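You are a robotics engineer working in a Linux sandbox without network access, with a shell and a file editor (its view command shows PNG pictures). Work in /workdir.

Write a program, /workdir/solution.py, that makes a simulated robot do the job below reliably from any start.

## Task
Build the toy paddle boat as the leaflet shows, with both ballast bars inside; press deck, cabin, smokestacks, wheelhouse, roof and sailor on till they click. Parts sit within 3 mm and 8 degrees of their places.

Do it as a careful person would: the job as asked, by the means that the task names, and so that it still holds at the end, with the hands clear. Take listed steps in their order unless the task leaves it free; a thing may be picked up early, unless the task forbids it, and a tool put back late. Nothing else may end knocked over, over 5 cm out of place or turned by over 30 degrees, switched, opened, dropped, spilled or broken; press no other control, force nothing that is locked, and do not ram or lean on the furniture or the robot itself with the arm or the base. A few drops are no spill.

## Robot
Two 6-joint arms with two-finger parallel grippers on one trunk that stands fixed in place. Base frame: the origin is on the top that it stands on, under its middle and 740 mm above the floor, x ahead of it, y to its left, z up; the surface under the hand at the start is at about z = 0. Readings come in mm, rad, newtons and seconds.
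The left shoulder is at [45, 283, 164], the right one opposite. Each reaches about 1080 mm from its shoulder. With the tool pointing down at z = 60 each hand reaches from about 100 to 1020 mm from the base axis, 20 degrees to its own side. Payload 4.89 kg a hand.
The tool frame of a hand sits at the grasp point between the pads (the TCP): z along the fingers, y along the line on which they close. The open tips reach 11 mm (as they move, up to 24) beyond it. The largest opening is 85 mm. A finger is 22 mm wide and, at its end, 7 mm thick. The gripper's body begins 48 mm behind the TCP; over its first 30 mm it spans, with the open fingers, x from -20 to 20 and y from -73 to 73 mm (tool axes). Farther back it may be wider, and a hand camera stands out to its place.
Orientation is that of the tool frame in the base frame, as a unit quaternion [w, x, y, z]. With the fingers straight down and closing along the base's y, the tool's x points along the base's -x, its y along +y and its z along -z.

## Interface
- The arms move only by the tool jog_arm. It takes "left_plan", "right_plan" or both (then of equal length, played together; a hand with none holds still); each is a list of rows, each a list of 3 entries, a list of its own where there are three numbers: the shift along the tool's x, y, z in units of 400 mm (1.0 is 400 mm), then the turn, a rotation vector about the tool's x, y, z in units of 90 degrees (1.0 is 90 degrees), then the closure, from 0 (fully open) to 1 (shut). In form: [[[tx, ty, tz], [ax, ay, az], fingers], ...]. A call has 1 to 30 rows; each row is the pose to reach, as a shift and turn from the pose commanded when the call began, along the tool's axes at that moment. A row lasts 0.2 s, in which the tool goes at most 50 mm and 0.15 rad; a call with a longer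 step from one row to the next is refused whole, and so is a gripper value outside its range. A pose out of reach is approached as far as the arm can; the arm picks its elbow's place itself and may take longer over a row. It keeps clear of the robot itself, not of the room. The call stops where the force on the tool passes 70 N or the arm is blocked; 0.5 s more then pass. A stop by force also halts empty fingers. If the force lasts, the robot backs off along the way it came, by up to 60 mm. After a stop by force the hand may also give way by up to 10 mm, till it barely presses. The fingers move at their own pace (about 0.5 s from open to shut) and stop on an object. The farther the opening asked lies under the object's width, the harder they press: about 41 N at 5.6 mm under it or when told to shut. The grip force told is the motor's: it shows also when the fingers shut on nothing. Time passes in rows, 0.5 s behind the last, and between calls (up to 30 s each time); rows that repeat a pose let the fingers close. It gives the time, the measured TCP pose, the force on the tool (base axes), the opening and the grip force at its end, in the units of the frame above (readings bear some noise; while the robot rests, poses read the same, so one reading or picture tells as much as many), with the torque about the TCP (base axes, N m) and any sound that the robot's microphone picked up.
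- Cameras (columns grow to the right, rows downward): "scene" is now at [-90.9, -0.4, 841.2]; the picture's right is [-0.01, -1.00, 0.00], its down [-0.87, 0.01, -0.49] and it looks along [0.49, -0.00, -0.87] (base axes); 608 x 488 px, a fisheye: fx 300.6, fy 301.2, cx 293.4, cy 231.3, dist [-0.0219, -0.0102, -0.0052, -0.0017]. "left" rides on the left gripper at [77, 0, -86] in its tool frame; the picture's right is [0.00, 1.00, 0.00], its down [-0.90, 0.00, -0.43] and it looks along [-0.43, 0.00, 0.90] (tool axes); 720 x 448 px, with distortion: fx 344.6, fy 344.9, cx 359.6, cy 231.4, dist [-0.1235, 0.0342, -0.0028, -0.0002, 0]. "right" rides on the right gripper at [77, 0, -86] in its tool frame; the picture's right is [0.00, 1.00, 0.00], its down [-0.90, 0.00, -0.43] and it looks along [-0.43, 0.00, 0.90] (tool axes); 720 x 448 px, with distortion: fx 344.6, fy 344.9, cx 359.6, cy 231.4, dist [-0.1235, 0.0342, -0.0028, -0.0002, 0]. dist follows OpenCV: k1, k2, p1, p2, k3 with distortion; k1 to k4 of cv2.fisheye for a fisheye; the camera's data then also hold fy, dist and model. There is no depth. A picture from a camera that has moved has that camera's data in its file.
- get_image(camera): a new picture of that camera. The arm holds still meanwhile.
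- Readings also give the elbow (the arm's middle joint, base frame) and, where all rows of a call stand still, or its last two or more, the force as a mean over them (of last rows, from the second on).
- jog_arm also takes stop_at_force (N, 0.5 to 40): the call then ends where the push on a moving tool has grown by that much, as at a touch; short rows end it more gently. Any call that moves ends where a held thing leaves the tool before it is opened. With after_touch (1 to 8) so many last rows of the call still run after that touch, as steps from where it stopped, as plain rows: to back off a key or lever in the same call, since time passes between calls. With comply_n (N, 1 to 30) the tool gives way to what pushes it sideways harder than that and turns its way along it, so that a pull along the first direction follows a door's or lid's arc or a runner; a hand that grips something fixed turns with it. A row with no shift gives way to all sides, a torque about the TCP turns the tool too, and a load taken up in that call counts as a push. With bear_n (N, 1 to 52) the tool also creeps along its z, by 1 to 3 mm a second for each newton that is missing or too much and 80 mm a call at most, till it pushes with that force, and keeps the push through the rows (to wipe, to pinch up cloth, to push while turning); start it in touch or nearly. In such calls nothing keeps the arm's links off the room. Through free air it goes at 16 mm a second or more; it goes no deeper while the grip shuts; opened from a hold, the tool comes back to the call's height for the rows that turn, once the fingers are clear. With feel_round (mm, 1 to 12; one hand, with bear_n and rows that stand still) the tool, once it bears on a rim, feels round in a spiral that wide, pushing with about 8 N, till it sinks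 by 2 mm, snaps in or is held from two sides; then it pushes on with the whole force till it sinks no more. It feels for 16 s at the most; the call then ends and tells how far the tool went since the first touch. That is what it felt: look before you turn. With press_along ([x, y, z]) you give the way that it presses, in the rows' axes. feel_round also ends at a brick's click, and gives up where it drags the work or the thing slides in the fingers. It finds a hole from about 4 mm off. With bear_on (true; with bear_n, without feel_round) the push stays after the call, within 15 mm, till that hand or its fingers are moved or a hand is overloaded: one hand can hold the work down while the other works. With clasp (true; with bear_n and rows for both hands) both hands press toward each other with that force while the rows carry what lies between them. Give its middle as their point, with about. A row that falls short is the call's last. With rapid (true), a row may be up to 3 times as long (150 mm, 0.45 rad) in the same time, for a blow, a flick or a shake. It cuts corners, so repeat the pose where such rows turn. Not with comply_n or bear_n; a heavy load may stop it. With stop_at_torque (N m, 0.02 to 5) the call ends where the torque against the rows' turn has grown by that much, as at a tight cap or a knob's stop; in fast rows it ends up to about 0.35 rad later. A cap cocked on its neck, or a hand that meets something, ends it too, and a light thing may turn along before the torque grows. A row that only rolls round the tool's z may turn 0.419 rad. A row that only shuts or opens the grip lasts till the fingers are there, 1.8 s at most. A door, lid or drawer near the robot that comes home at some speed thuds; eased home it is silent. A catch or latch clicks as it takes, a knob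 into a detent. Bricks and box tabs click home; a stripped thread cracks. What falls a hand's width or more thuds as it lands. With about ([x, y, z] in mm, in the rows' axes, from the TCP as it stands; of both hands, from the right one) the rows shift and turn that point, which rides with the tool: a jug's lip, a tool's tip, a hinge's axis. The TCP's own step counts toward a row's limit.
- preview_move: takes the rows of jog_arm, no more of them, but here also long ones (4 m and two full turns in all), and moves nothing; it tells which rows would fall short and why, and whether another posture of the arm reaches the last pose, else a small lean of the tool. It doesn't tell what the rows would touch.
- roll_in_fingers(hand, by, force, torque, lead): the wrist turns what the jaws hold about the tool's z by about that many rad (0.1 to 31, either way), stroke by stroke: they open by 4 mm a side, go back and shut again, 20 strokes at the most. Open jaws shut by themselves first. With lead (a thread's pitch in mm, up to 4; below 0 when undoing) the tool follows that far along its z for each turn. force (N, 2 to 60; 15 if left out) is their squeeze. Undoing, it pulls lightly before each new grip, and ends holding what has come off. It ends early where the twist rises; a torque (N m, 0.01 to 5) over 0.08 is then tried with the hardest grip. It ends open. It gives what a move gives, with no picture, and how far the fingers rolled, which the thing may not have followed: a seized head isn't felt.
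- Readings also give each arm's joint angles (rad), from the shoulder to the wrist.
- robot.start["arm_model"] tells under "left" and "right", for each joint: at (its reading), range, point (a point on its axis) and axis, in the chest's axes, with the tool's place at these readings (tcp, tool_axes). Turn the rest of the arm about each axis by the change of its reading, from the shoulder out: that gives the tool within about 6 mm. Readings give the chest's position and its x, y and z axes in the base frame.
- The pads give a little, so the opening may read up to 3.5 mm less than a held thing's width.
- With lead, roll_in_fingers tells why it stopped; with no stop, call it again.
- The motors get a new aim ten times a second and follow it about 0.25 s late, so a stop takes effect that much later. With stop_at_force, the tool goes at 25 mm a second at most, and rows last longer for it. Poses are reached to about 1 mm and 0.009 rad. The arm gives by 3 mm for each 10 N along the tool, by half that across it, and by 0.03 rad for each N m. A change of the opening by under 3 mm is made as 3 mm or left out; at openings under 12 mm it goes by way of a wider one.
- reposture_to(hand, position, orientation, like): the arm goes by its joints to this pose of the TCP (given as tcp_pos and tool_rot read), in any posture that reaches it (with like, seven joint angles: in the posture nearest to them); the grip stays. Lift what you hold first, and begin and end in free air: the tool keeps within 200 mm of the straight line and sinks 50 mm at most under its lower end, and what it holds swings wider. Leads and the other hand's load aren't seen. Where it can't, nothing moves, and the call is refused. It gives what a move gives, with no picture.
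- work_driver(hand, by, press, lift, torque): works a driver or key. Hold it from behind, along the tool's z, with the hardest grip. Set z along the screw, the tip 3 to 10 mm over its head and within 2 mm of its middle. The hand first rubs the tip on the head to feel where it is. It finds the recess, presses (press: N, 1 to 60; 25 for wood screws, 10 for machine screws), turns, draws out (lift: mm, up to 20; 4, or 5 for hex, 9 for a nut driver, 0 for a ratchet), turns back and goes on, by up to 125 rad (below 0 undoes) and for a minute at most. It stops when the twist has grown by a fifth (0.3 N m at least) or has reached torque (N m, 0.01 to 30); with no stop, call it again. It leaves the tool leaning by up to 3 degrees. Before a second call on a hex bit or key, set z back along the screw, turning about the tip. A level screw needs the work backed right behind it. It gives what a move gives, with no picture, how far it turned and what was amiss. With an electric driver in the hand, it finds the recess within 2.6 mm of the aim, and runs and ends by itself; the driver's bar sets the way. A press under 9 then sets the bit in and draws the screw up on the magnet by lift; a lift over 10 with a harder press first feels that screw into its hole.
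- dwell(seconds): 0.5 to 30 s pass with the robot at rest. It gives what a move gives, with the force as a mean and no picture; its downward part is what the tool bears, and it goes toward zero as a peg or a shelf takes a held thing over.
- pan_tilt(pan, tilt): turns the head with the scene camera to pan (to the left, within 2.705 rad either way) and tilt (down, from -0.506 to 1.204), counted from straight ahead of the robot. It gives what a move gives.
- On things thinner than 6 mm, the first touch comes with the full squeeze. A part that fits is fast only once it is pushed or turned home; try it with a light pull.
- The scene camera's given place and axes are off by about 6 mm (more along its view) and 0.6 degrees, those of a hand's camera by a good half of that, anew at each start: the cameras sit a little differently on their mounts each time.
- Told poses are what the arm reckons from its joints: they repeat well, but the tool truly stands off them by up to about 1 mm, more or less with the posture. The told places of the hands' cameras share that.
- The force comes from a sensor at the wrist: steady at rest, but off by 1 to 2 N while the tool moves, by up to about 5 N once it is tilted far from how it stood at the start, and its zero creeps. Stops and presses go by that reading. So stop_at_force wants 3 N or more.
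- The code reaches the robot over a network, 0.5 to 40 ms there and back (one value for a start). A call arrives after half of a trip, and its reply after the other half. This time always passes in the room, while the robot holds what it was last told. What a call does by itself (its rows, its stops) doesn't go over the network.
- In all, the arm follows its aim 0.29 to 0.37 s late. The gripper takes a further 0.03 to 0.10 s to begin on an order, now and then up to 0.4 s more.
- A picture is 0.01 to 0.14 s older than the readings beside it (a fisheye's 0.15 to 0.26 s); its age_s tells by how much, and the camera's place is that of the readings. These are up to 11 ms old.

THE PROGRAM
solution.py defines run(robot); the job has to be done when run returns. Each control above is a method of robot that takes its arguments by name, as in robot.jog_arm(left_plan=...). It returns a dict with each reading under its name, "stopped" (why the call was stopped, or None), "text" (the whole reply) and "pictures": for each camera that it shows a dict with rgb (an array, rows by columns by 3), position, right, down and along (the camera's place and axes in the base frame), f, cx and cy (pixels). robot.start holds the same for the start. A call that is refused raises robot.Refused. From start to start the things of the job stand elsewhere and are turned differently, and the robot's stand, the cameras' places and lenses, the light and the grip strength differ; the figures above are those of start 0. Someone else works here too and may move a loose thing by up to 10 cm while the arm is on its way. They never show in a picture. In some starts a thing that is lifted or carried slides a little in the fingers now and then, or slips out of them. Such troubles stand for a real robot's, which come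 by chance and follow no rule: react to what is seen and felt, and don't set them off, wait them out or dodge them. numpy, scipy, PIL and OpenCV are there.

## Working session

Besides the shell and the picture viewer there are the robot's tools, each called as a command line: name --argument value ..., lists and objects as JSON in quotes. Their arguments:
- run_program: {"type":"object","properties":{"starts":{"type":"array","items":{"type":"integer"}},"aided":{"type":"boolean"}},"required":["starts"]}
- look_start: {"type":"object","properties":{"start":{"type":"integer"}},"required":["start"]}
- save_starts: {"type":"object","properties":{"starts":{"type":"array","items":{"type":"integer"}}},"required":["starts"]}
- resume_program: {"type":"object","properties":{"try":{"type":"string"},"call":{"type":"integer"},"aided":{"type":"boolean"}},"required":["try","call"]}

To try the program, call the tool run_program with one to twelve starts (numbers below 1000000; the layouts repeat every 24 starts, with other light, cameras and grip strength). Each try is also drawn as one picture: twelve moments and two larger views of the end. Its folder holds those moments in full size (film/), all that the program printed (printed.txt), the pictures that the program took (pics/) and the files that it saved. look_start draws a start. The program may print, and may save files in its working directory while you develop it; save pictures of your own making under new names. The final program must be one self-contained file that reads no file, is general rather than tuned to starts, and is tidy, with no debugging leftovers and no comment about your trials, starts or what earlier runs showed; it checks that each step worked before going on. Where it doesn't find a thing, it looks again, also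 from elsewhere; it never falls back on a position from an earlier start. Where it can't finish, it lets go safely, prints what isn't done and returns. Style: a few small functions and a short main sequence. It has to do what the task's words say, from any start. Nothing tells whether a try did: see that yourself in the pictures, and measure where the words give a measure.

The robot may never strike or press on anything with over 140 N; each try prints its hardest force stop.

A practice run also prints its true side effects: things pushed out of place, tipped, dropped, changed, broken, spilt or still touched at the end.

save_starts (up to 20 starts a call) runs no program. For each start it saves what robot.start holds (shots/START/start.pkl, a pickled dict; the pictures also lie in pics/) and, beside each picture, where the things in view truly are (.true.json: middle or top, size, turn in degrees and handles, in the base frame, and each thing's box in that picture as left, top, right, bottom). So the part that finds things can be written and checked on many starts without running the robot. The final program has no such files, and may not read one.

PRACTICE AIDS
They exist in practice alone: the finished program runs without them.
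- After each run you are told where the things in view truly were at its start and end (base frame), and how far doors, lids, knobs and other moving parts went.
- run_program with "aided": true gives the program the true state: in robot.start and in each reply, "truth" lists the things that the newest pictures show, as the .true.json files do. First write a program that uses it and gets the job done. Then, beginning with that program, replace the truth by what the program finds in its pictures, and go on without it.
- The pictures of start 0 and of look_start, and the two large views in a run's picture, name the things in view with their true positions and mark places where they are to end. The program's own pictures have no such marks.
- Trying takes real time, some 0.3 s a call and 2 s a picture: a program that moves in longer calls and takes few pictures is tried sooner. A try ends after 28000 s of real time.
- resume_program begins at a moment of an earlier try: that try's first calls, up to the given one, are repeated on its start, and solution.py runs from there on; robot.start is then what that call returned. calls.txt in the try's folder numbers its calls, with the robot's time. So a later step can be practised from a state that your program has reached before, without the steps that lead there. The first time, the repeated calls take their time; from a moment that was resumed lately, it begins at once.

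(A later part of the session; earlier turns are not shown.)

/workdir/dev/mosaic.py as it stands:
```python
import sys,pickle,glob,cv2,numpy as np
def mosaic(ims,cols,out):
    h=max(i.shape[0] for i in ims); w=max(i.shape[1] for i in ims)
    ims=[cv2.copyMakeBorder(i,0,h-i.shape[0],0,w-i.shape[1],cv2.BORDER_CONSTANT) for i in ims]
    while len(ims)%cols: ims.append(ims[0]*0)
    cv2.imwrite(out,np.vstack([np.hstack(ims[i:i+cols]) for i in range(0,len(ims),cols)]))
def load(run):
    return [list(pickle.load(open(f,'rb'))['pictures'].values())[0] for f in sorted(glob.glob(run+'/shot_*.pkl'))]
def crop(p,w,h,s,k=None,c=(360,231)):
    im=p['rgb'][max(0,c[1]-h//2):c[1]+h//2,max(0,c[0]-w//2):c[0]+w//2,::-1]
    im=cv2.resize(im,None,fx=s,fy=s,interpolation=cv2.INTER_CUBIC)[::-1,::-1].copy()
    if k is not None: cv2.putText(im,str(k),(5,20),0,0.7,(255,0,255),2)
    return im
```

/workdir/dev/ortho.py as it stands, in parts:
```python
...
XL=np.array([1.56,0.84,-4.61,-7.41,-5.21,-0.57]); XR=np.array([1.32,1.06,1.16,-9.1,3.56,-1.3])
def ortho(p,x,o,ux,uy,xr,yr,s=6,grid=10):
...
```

run_program --starts '[19]' --aided true

```text
start 19: the program ran to its end; ended at 236 s after 204 calls; force stops 0; side effects: none; picture: runs/009_start19/film.png
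truly, at the start (base frame, mm): steel ballast bar middle [680.0, -189.0, 16.0], turned 117.0 degrees; steel ballast bar middle [658.0, -251.0, 16.0], turned -13.0 degrees; paddle wheel middle [660.0, -380.0, 28.0], turned 90.0 degrees; toy life ring middle [632.0, -104.0, 14.0], turned -164.0 degrees; boat mast middle [685.0, -65.0, 42.0], turned 90.0 degrees; boat deck middle [515.0, -329.0, 22.0], turned 90.0 degrees; boat cabin middle [515.0, 203.0, 27.0], turned -56.0 degrees; boat smokestack middle [678.0, 36.0, 17.0], turned -63.0 degrees; boat smokestack middle [692.0, 192.0, 17.0], turned -143.0 degrees; boat wheelhouse middle [569.0, 72.0, 25.0], turned 16.0 degrees; wheelhouse roof middle [681.0, 243.0, 10.0], turned -20.0 degrees; toy sailor middle [634.0, -59.0, 18.0], turned 170.0 degrees; paddle boat hull middle [560.0, -89.0, 25.0], turned 90.0 degrees; paddle boat leaflet middle [282.0, -119.0, 133.0], turned 85.0 degrees; paddle boat work board middle [600.0, -110.0, 13.0], turned 90.0 degrees
truly, at the end (base frame, mm): paddle wheel middle [561.0, -190.0, 33.0], turned 89.0 degrees; toy life ring middle [560.0, -37.0, 50.0], turned 105.0 degrees; boat mast middle [561.0, -7.0, 78.0], turned -7.0 degrees; boat deck middle [561.0, -66.0, 49.0], turned 90.0 degrees; boat cabin middle [561.0, -93.0, 63.0], turned 90.0 degrees; boat smokestack middle [677.0, 35.0, 17.0], turned -115.0 degrees; boat wheelhouse middle [561.0, -74.0, 89.0], turned 90.0 degrees; wheelhouse roof middle [561.0, -74.0, 103.0], turned 90.0 degrees; toy sailor middle [633.0, -60.0, 17.0], turned -110.0 degrees; paddle boat hull middle [561.0, -89.0, 25.0], turned 90.0 degrees; paddle boat work board middle [600.0, -110.0, 13.0], turned 90.0 degrees; paddle boat leaflet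 middle [274.0, -117.0, 133.0], turned 86.0 degrees
8, -0.7, 15.1] w 34.0 31.2 []
 step 165.7 [560.7, -74.9, 105.7] F [0.0, 1.6, 19.4] w 34.0 30.7 []
 step 166.5 [560.7, -74.2, 104.8] F [-0.3, 0.9, 19.7] w 34.0 30.7 ['heard: snap']
open 168.4 [560.7, -74.3, 104.9] F [0.1, -0.2, 0.4] w 47.9 0.2 []
   truth boat wheelhouse [561.0, -74.0, 89.0] 90.0 0 [73.0, 104.0]
   truth wheelhouse roof [681.0, 243.0, 10.0] -20.0 12 [0.0, 21.0]
picked 177.6 [680.7, 246.6, 30.1] F [0.6, -1.3, 3.4] w 40.0 31.0 []
STOPPED stopped in row 12 (left hand): the force on the tool changed by as much as was asked; the commanded pose now lies on the row's line, as far along as the tool got
touch want 122.6 188.1 [560.2, -73.5, 124.6] F [0.1, -0.1, 1.5] w 40.0 30.7 ["stopped in row 12 (left hand): the force on the tool changed by as much as was asked; the commanded pose now lies on the row's line, as far along as the tool got"]
 step 188.9 [560.2, -73.6, 124.5] F [-0.2, -0.2, 2.9] w 40.0 30.7 []
 step 189.8 [560.3, -73.7, 124.3] F [-0.4, -0.1, 7.0] w 40.0 30.6 []
 step 190.6 [560.1, -73.9, 124.2] F [0.5, 0.1, 8.5] w 40.0 31.0 []
 step 191.5 [560.8, -73.7, 123.0] F [0.0, 1.8, 10.0] w 40.0 31.0 ['heard: snap']
open 193.0 [560.8, -73.7, 122.9] F [0.3, -0.3, -0.2] w 54.4 0.0 []
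   truth wheelhouse roof [561.0, -74.0, 103.0] 90.0 0 [98.0, 108.0]
picked 203.9 [631.5, -103.5, 34.3] F [-0.8, -0.2, 1.8] w 28.1 30.6 []
STOPPED stopped in row 12 (right hand): the force on the tool changed by as much as was asked; the commanded pose now lies on the row's line, as far along as the tool got
touch want 70.3 214.4 [559.7, -36.7, 70.4] F [0.3, 0.4, 0.7] w 28.1 31.5 ["stopped in row 12 (right hand): the force on the tool changed by as much as was asked; the commanded pose now lies on the row's line, as far along as the tool got"]
open 215.4 [559.7, -36.8, 70.3] F [0.2, -0.1, 0.0] w 40.0 0.1 []
   truth toy life ring [560.0, -37.0, 50.0] 105.0 0 [45.0, 54.0]
picked 224.2 [684.9, -65.1, 85.8] F [-0.2, -0.1, 1.6] w 14.8 30.4 []
STOPPED stopped in row 13 (right hand): the force on the tool changed by as much as was asked; the commanded pose now lies on the row's line, as far along as the tool got
touch want 121.5 234.3 [560.3, -6.7, 122.1] F [-0.1, 0.7, 0.3] w 14.8 30.9 ["stopped in row 13 (right hand): the force on the tool changed by as much as was asked; the commanded pose now lies on the row's line, as far along as the tool got"]
open 235.3 [560.3, -6.7, 122.0] F [-0.1, 0.6, -0.5] w 29.6 0.0 []
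   truth boat mast [561.0, -7.0, 78.0] -7.0 0 [45.0, 111.0]
```

```bash
cd /workdir; grep -v "^STOPPED stopped in row.*as much" runs/009_start19/printed.txt | sed 's/\["stopped in row.*got"\]/[stop]/' | sed -n 5,72p | cut -c1-170; python3 - <<'E'
import sys; sys.path.insert(0,'dev')
from mosaic import *
P=load('runs/009_start19'); print(len(P))
mosaic([P[i]['rgb'][60:400,120:600,::-1][::-1,::-1] for i in range(14,len(P))],4,'v/a.png')
E
```

```text
touch want 42.6 37.7 [560.4, -56.8, 43.2] F [-0.4, 0.3, 0.0] w 13.9 31.0 [stop]
open 38.8 [560.4, -56.8, 43.2] F [-0.5, 0.4, -0.3] w 24.0 0.0 []
picked 46.9 [659.5, -379.7, 60.9] F [-0.1, 0.0, -0.4] w 40.5 30.7 []
touch want 65.6 55.3 [560.1, -188.6, 66.2] F [-0.2, 0.2, 0.2] w 40.5 30.6 []
open 56.3 [560.1, -188.6, 66.2] F [-0.2, -0.2, 0.5] w 52.0 0.1 []
   truth paddle wheel [560.0, -189.0, 33.0] 89.0 90 [12.0, 54.0]
   truth paddle boat hull [560.0, -88.0, 25.0] 90.0 0 [9.0, 41.0]
   truth paddle boat work board [600.0, -110.0, 13.0] 90.0 0 [0.0, 25.0]
   truth paddle boat leaflet [282.0, -119.0, 133.0] 85.0 0 [0.0, 265.0]
picked 63.5 [515.1, -343.0, 43.3] F [0.2, 0.3, -0.7] w 29.9 30.3 []
touch want 70.2 72.6 [560.3, -79.7, 71.3] F [-0.3, 0.1, 0.6] w 29.9 30.7 [stop]
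 step 73.4 [560.4, -79.7, 71.3] F [-0.9, 0.2, 2.7] w 29.9 30.3 []
 step 74.3 [560.5, -79.6, 71.2] F [-1.9, -0.1, 7.2] w 29.9 30.4 []
 step 75.1 [560.6, -79.7, 71.2] F [-2.2, 1.9, 9.4] w 29.9 30.7 []
 step 75.9 [560.7, -79.5, 71.1] F [-3.6, -0.6, 14.5] w 29.9 31.3 []
 step 76.7 [560.6, -79.5, 71.1] F [-1.3, 1.0, 15.8] w 29.9 30.8 []
 step 77.6 [560.8, -79.6, 71.0] F [-4.1, 1.3, 18.8] w 29.9 30.8 []
 step 78.4 [560.7, -79.6, 71.0] F [-2.9, 0.9, 23.0] w 29.9 31.2 []
 step 79.2 [560.7, -79.6, 70.9] F [-3.5, 0.7, 25.0] w 29.9 30.5 []
 step 80.0 [560.4, -79.7, 70.1] F [-6.7, 0.1, 28.2] w 29.9 31.0 ['heard: snap']
open 81.9 [560.3, -79.7, 70.1] F [-0.1, 0.3, -0.1] w 44.0 0.1 []
   truth boat deck [561.0, -66.0, 49.0] 90.0 0 [36.0, 61.0]
picked 92.7 [515.2, 202.9, 40.9] F [0.1, -0.1, 0.8] w 46.1 30.3 []
touch want 76.7 104.2 [560.1, -93.2, 78.5] F [0.7, 0.5, 1.3] w 46.1 31.0 [stop]
 step 105.0 [560.1, -92.4, 78.3] F [0.2, -0.2, 3.0] w 46.1 30.6 []
 step 105.9 [560.3, -92.5, 78.3] F [-0.2, 0.3, 6.9] w 46.1 30.8 []
 step 106.7 [560.6, -92.7, 78.2] F [-0.4, 0.7, 9.1] w 46.1 30.3 []
 step 107.5 [560.9, -92.9, 78.1] F [-1.8, 1.3, 13.3] w 46.1 30.2 []
 step 108.3 [560.8, -93.0, 78.0] F [-0.5, 1.4, 15.0] w 46.1 30.8 []
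 step 109.2 [560.8, -92.9, 77.9] F [-0.7, -0.2, 16.6] w 46.1 30.9 []
 step 110.0 [560.7, -92.8, 77.0] F [-1.5, 2.8, 19.6] w 46.1 30.5 ['heard: snap']
open 111.8 [560.7, -92.8, 77.0] F [0.6, -0.1, 0.0] w 60.0 0.1 []
   truth boat cabin [560.0, -93.0, 63.0] 90.0 0 [45.0, 81.0]
picked 119.2 [606.9, 0.5, 168.3] F [1.2, -0.2, 0.2] w 0.0 23.4 ['left hand out of reach, approached as far as the arm can: row 1 (row 1: joint 6 at its end (1 is at the s
[[  -0.71    0.      0.71  558.96]
 [   0.      1.     -0.   -114.73]
 [  -0.71   -0.     -0.71  112.39]
 [   0.      0.      0.      1.  ]]
touch want 112.4 130.4 [559.3, -115.2, 107.6] F [1.6, -0.4, 0.4] w 0.0 23.6 []
 step 131.2 [559.1, -115.2, 105.7] F [1.3, -0.7, -0.1] w 0.0 24.1 []
 step 132.0 [559.0, -115.3, 105.1] F [1.1, -1.6, 0.8] w 0.0 23.2 []
 step 132.9 [558.8, -115.3, 104.7] F [0.3, -1.1, 3.1] w 0.0 20.5 []
 step 133.7 [558.7, -115.4, 104.0] F [-0.1, -1.2, 5.1] w 0.0 21.0 ['the left forearm leant on something, up to 6 N']
 step 134.5 [558.8, -115.5, 103.8] F [-1.7, -0.2, 8.2] w 0.0 20.8 []
 step 135.3 [558.0, -115.5, 103.3] F [-1.4, -1.5, 10.0] w 0.0 21.4 ['the left forearm leant on something, up to 6 N']
 step 136.2 [558.0, -115.5, 103.0] F [-2.3, 0.7, 11.7] w 0.0 21.4 ['the left forearm leant on something, up to 6 N']
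 step 137.0 [557.8, -115.4, 102.8] F [-2.8, -1.2, 14.9] w 0.0 21.2 ['the left forearm leant on something, up to 6 N']
 step 137.8 [557.4, -115.4, 102.5] F [-3.3, -0.7, 16.3] w 0.0 20.8 ['the left forearm leant on something, up to 12 N']
 step 138.6 [557.1, -115.4, 102.1] F [-3.7, -0.6, 18.3] w 0.0 21.5 ['the left forearm leant on something, up to 6 N']
 step 139.5 [557.2, -115.4, 102.0] F [-6.0, 0.9, 20.5] w 0.0 21.1 ['the left forearm leant on something, up to 4 N']
 step 140.3 [556.5, -115.4, 101.5] F [-5.7, 0.2, 23.1] w 0.0 20.7 ['the left forearm leant on something, up to 7 N']
 step 141.1 [556.6, -115.5, 101.4] F [-6.9, 1.4, 25.8] w 0.0 20.9 ['the left forearm leant on something, up to 7 N']
 step 141.9 [556.5, -115.5, 101.3] F [-7.1, 1.5, 28.3] w 0.0 20.6 ['the left forearm leant on something, up to 8 N']
open 143.9 [555.4, -115.6, 101.0] F [1.4, -0.8, -0.3] w 29.9 0.1 []
   truth boat smokestack [677.0, 35.0, 17.0] -115.0 90 [7.0, 26.0]
   truth boat smokestack [691.0, 192.0, 17.0] 177.0 90 [7.0, 26.0]
picked 151.2 [568.7, 72.7, 40.8] F [0.2, -0.2, 0.5] w 34.0 30.8 []
touch want 104.3 160.7 [560.6, -74.4, 106.1] F [0.7, -0.5, 1.6] w 34.0 30.6 [stop]
 step 161.6 [560.3, -74.4, 106.0] F [3.0, -0.6, 2.9] w 34.0 30.5 []
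 step 162.4 [560.5, -74.5, 105.9] F [0.7, 0.2, 7.5] w 34.0 31.1 []
 step 163.2 [560.3, -74.6, 105.9] F [1.8, 0.3, 9.0] w 34.0 30.6 []
 step 164.0 [560.7, -74.8, 105.8] F [-0.1, 1.0, 13.5] w 34.0 31.2 []
 step 164.9 [560.6, -74.7, 105.8] F [0.8, -0.7, 15.1] w 34.0 31.2 []
 step 165.7 [560.7, -74.9, 105.7] F [0.0, 1.6, 19.4] w 34.0 30.7 []
 step 166.5 [560.7, -74.2, 104.8] F [-0.3, 0.9, 19.7] w 34.0 30.7 ['heard: snap']
open 168.4 [560.7, -74.3, 104.9] F [0.1, -0.2, 0.4] w 47.9 0.2 []
   truth boat wheelhouse [561.0, -74.0, 89.0] 90.0 0 [73.0, 104.0]
   truth wheelhouse roof [681.0, 243.0, 10.0] -20.0 12 [0.0, 21.0]
30
```

View /workdir/v/a.png

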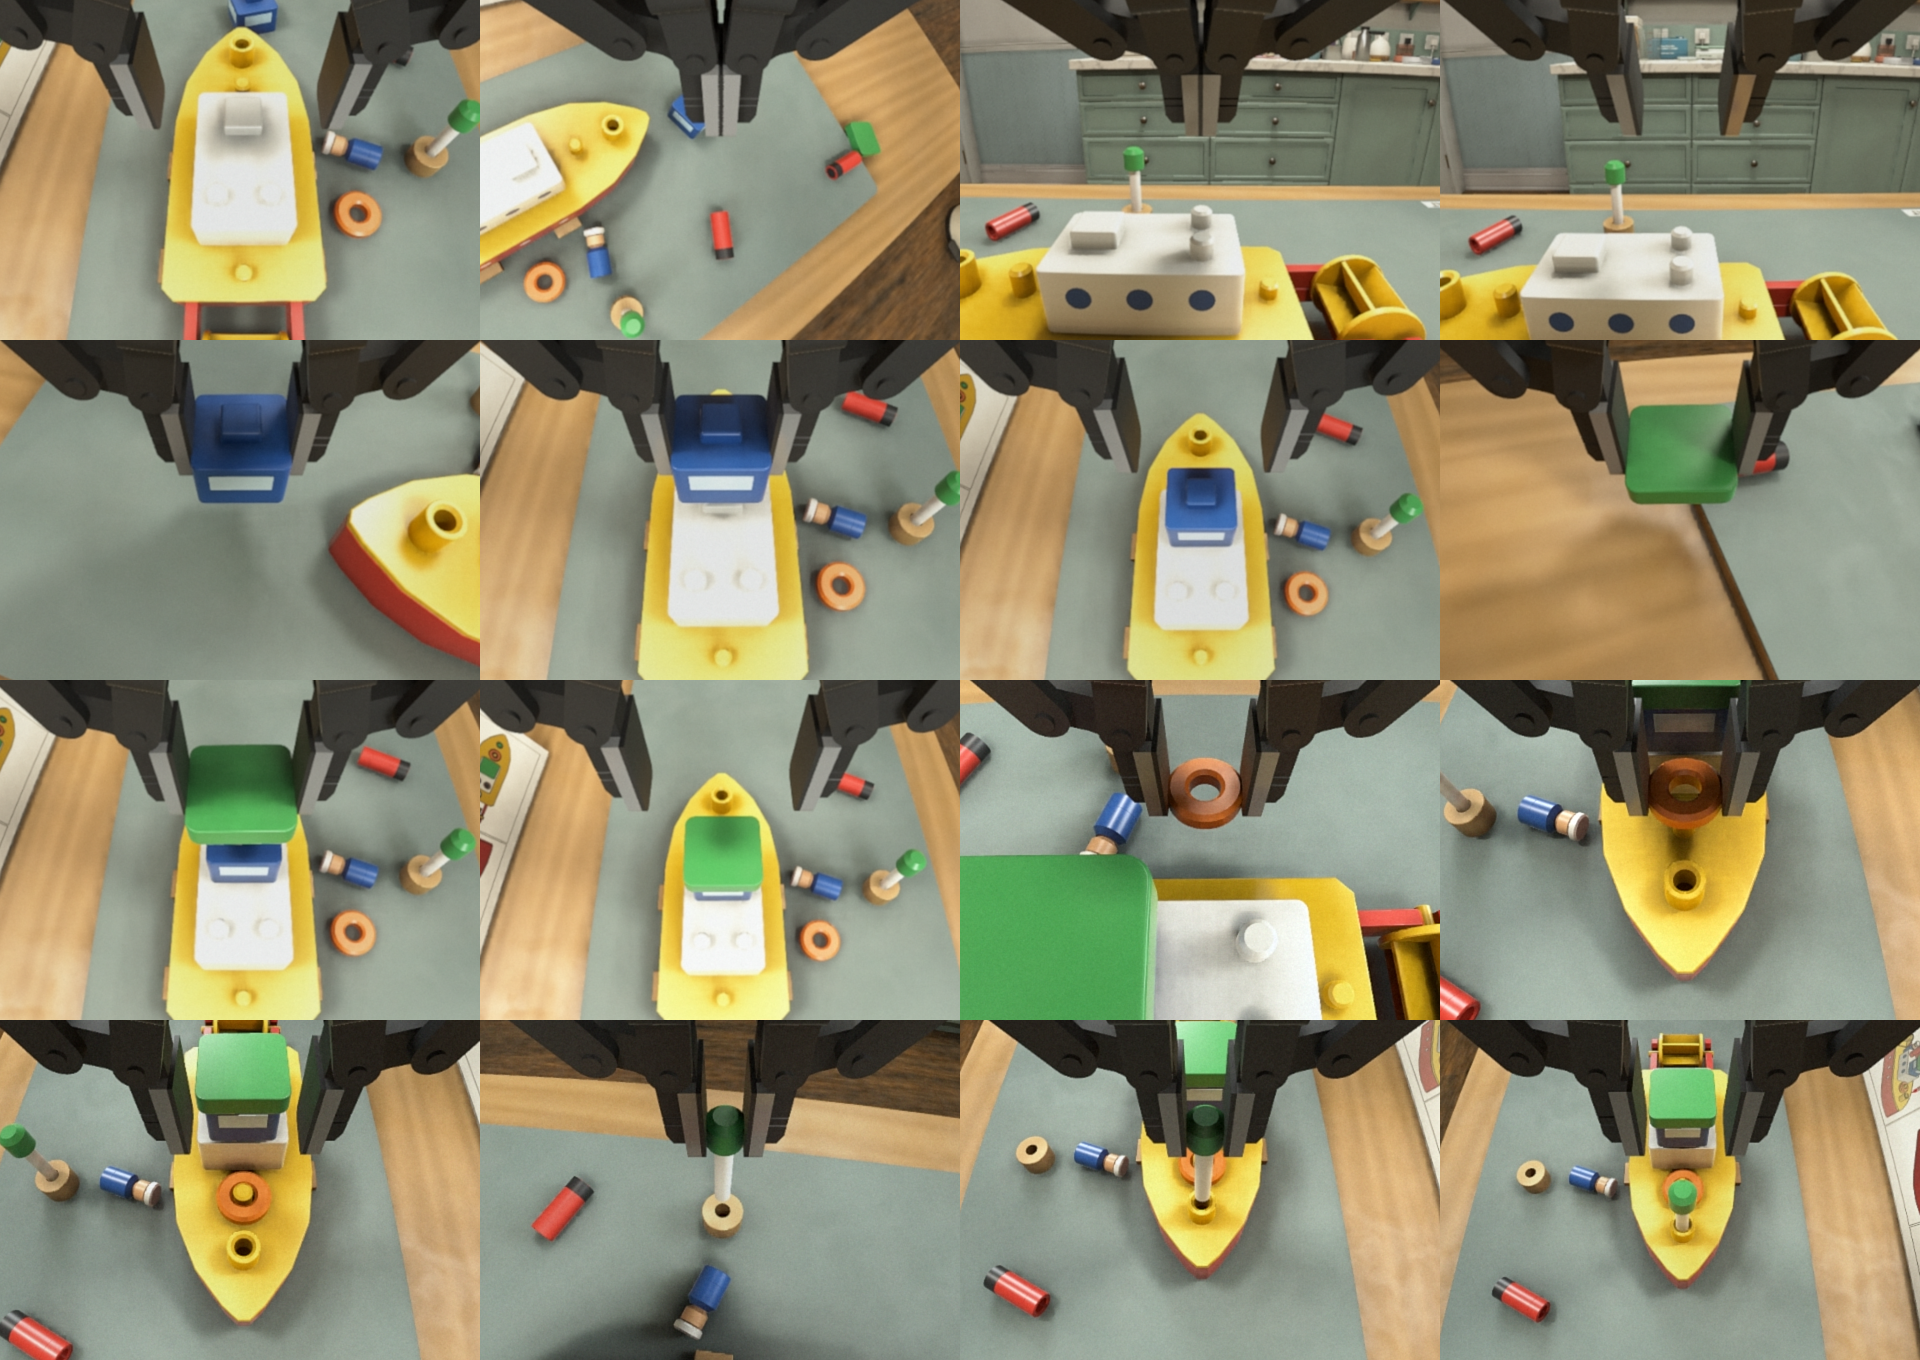

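```bash
cd /workdir
python3 - <<'E'
import sys; sys.path.insert(0,'dev')
from ortho import *
P=load('runs/006_start19')
XR=np.array([1.53,0.78,1.95,-9.11,2.82,1.06]); XL=np.array([0.77,0.42,-3.17,-4.95,-1.54,2.41])
o=lambda i,z,xr,yr,X=XR:ortho(P[i],X,(600,-110,z),(0,1,0),(-1,0,0),xr,yr,s=4)
Q=load('runs/009_start19')
ims=[o(26,9,(-345,-205),(-150,-30)),ortho(Q[6],XR,(600,-110,13),(0,1,0),(-1,0,0),(-345,-205),(-150,-30),s=4),o(21,14,(-45,95),(0,120)),o(28,25,(-20,120),(-150,-30)),o(4,9,(230,370),(-170,-50),XL),o(20,14,(-45,95),(-30,90))]
mosaic(ims,3,'v/a.png')
E
```

```text
(no output)
```

View /workdir/v/a.png

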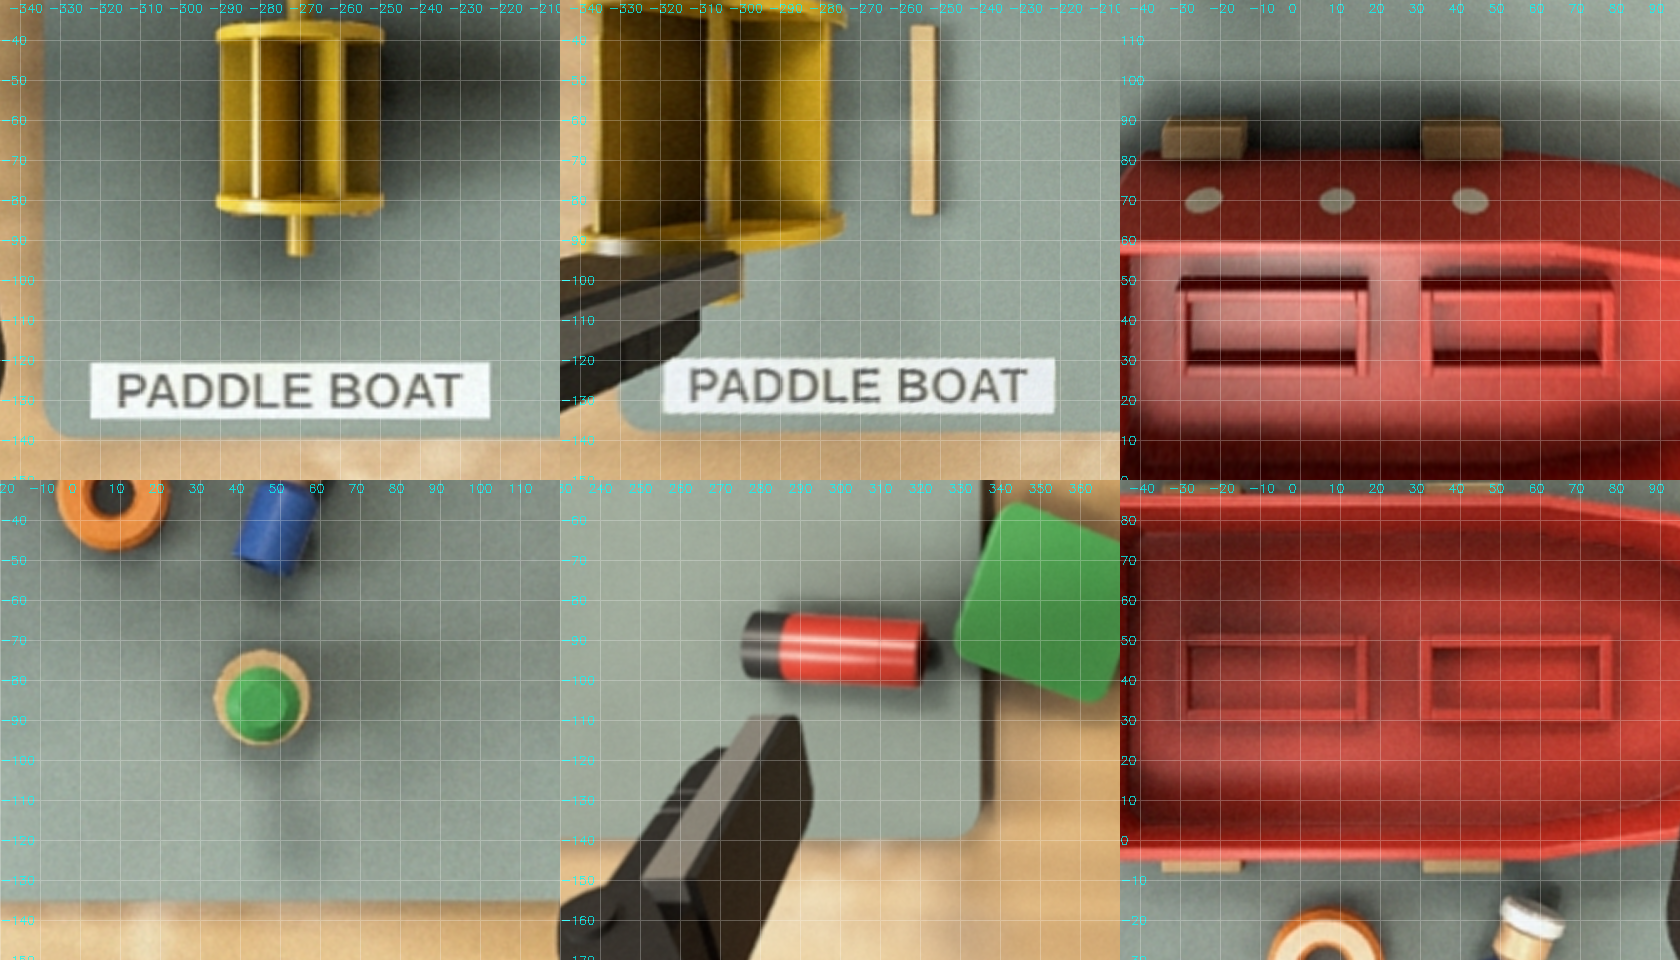

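```bash
cd /workdir; ls; ls dev; wc -l dev/*.py
```

```text
dev
pics
runs
shots
solution.py
start0
v
__pycache__
arm.py
ba.py
base.py
exp.py
fit0.pkl
fit0.py
geo.py
mosaic.py
ortho.py
parts_param.py
reach.py
  121 dev/arm.py
   40 dev/ba.py
   31 dev/base.py
   37 dev/exp.py
   98 dev/fit0.py
  148 dev/geo.py
   13 dev/mosaic.py
   22 dev/ortho.py
   40 dev/parts_param.py
   37 dev/reach.py
  587 total
```

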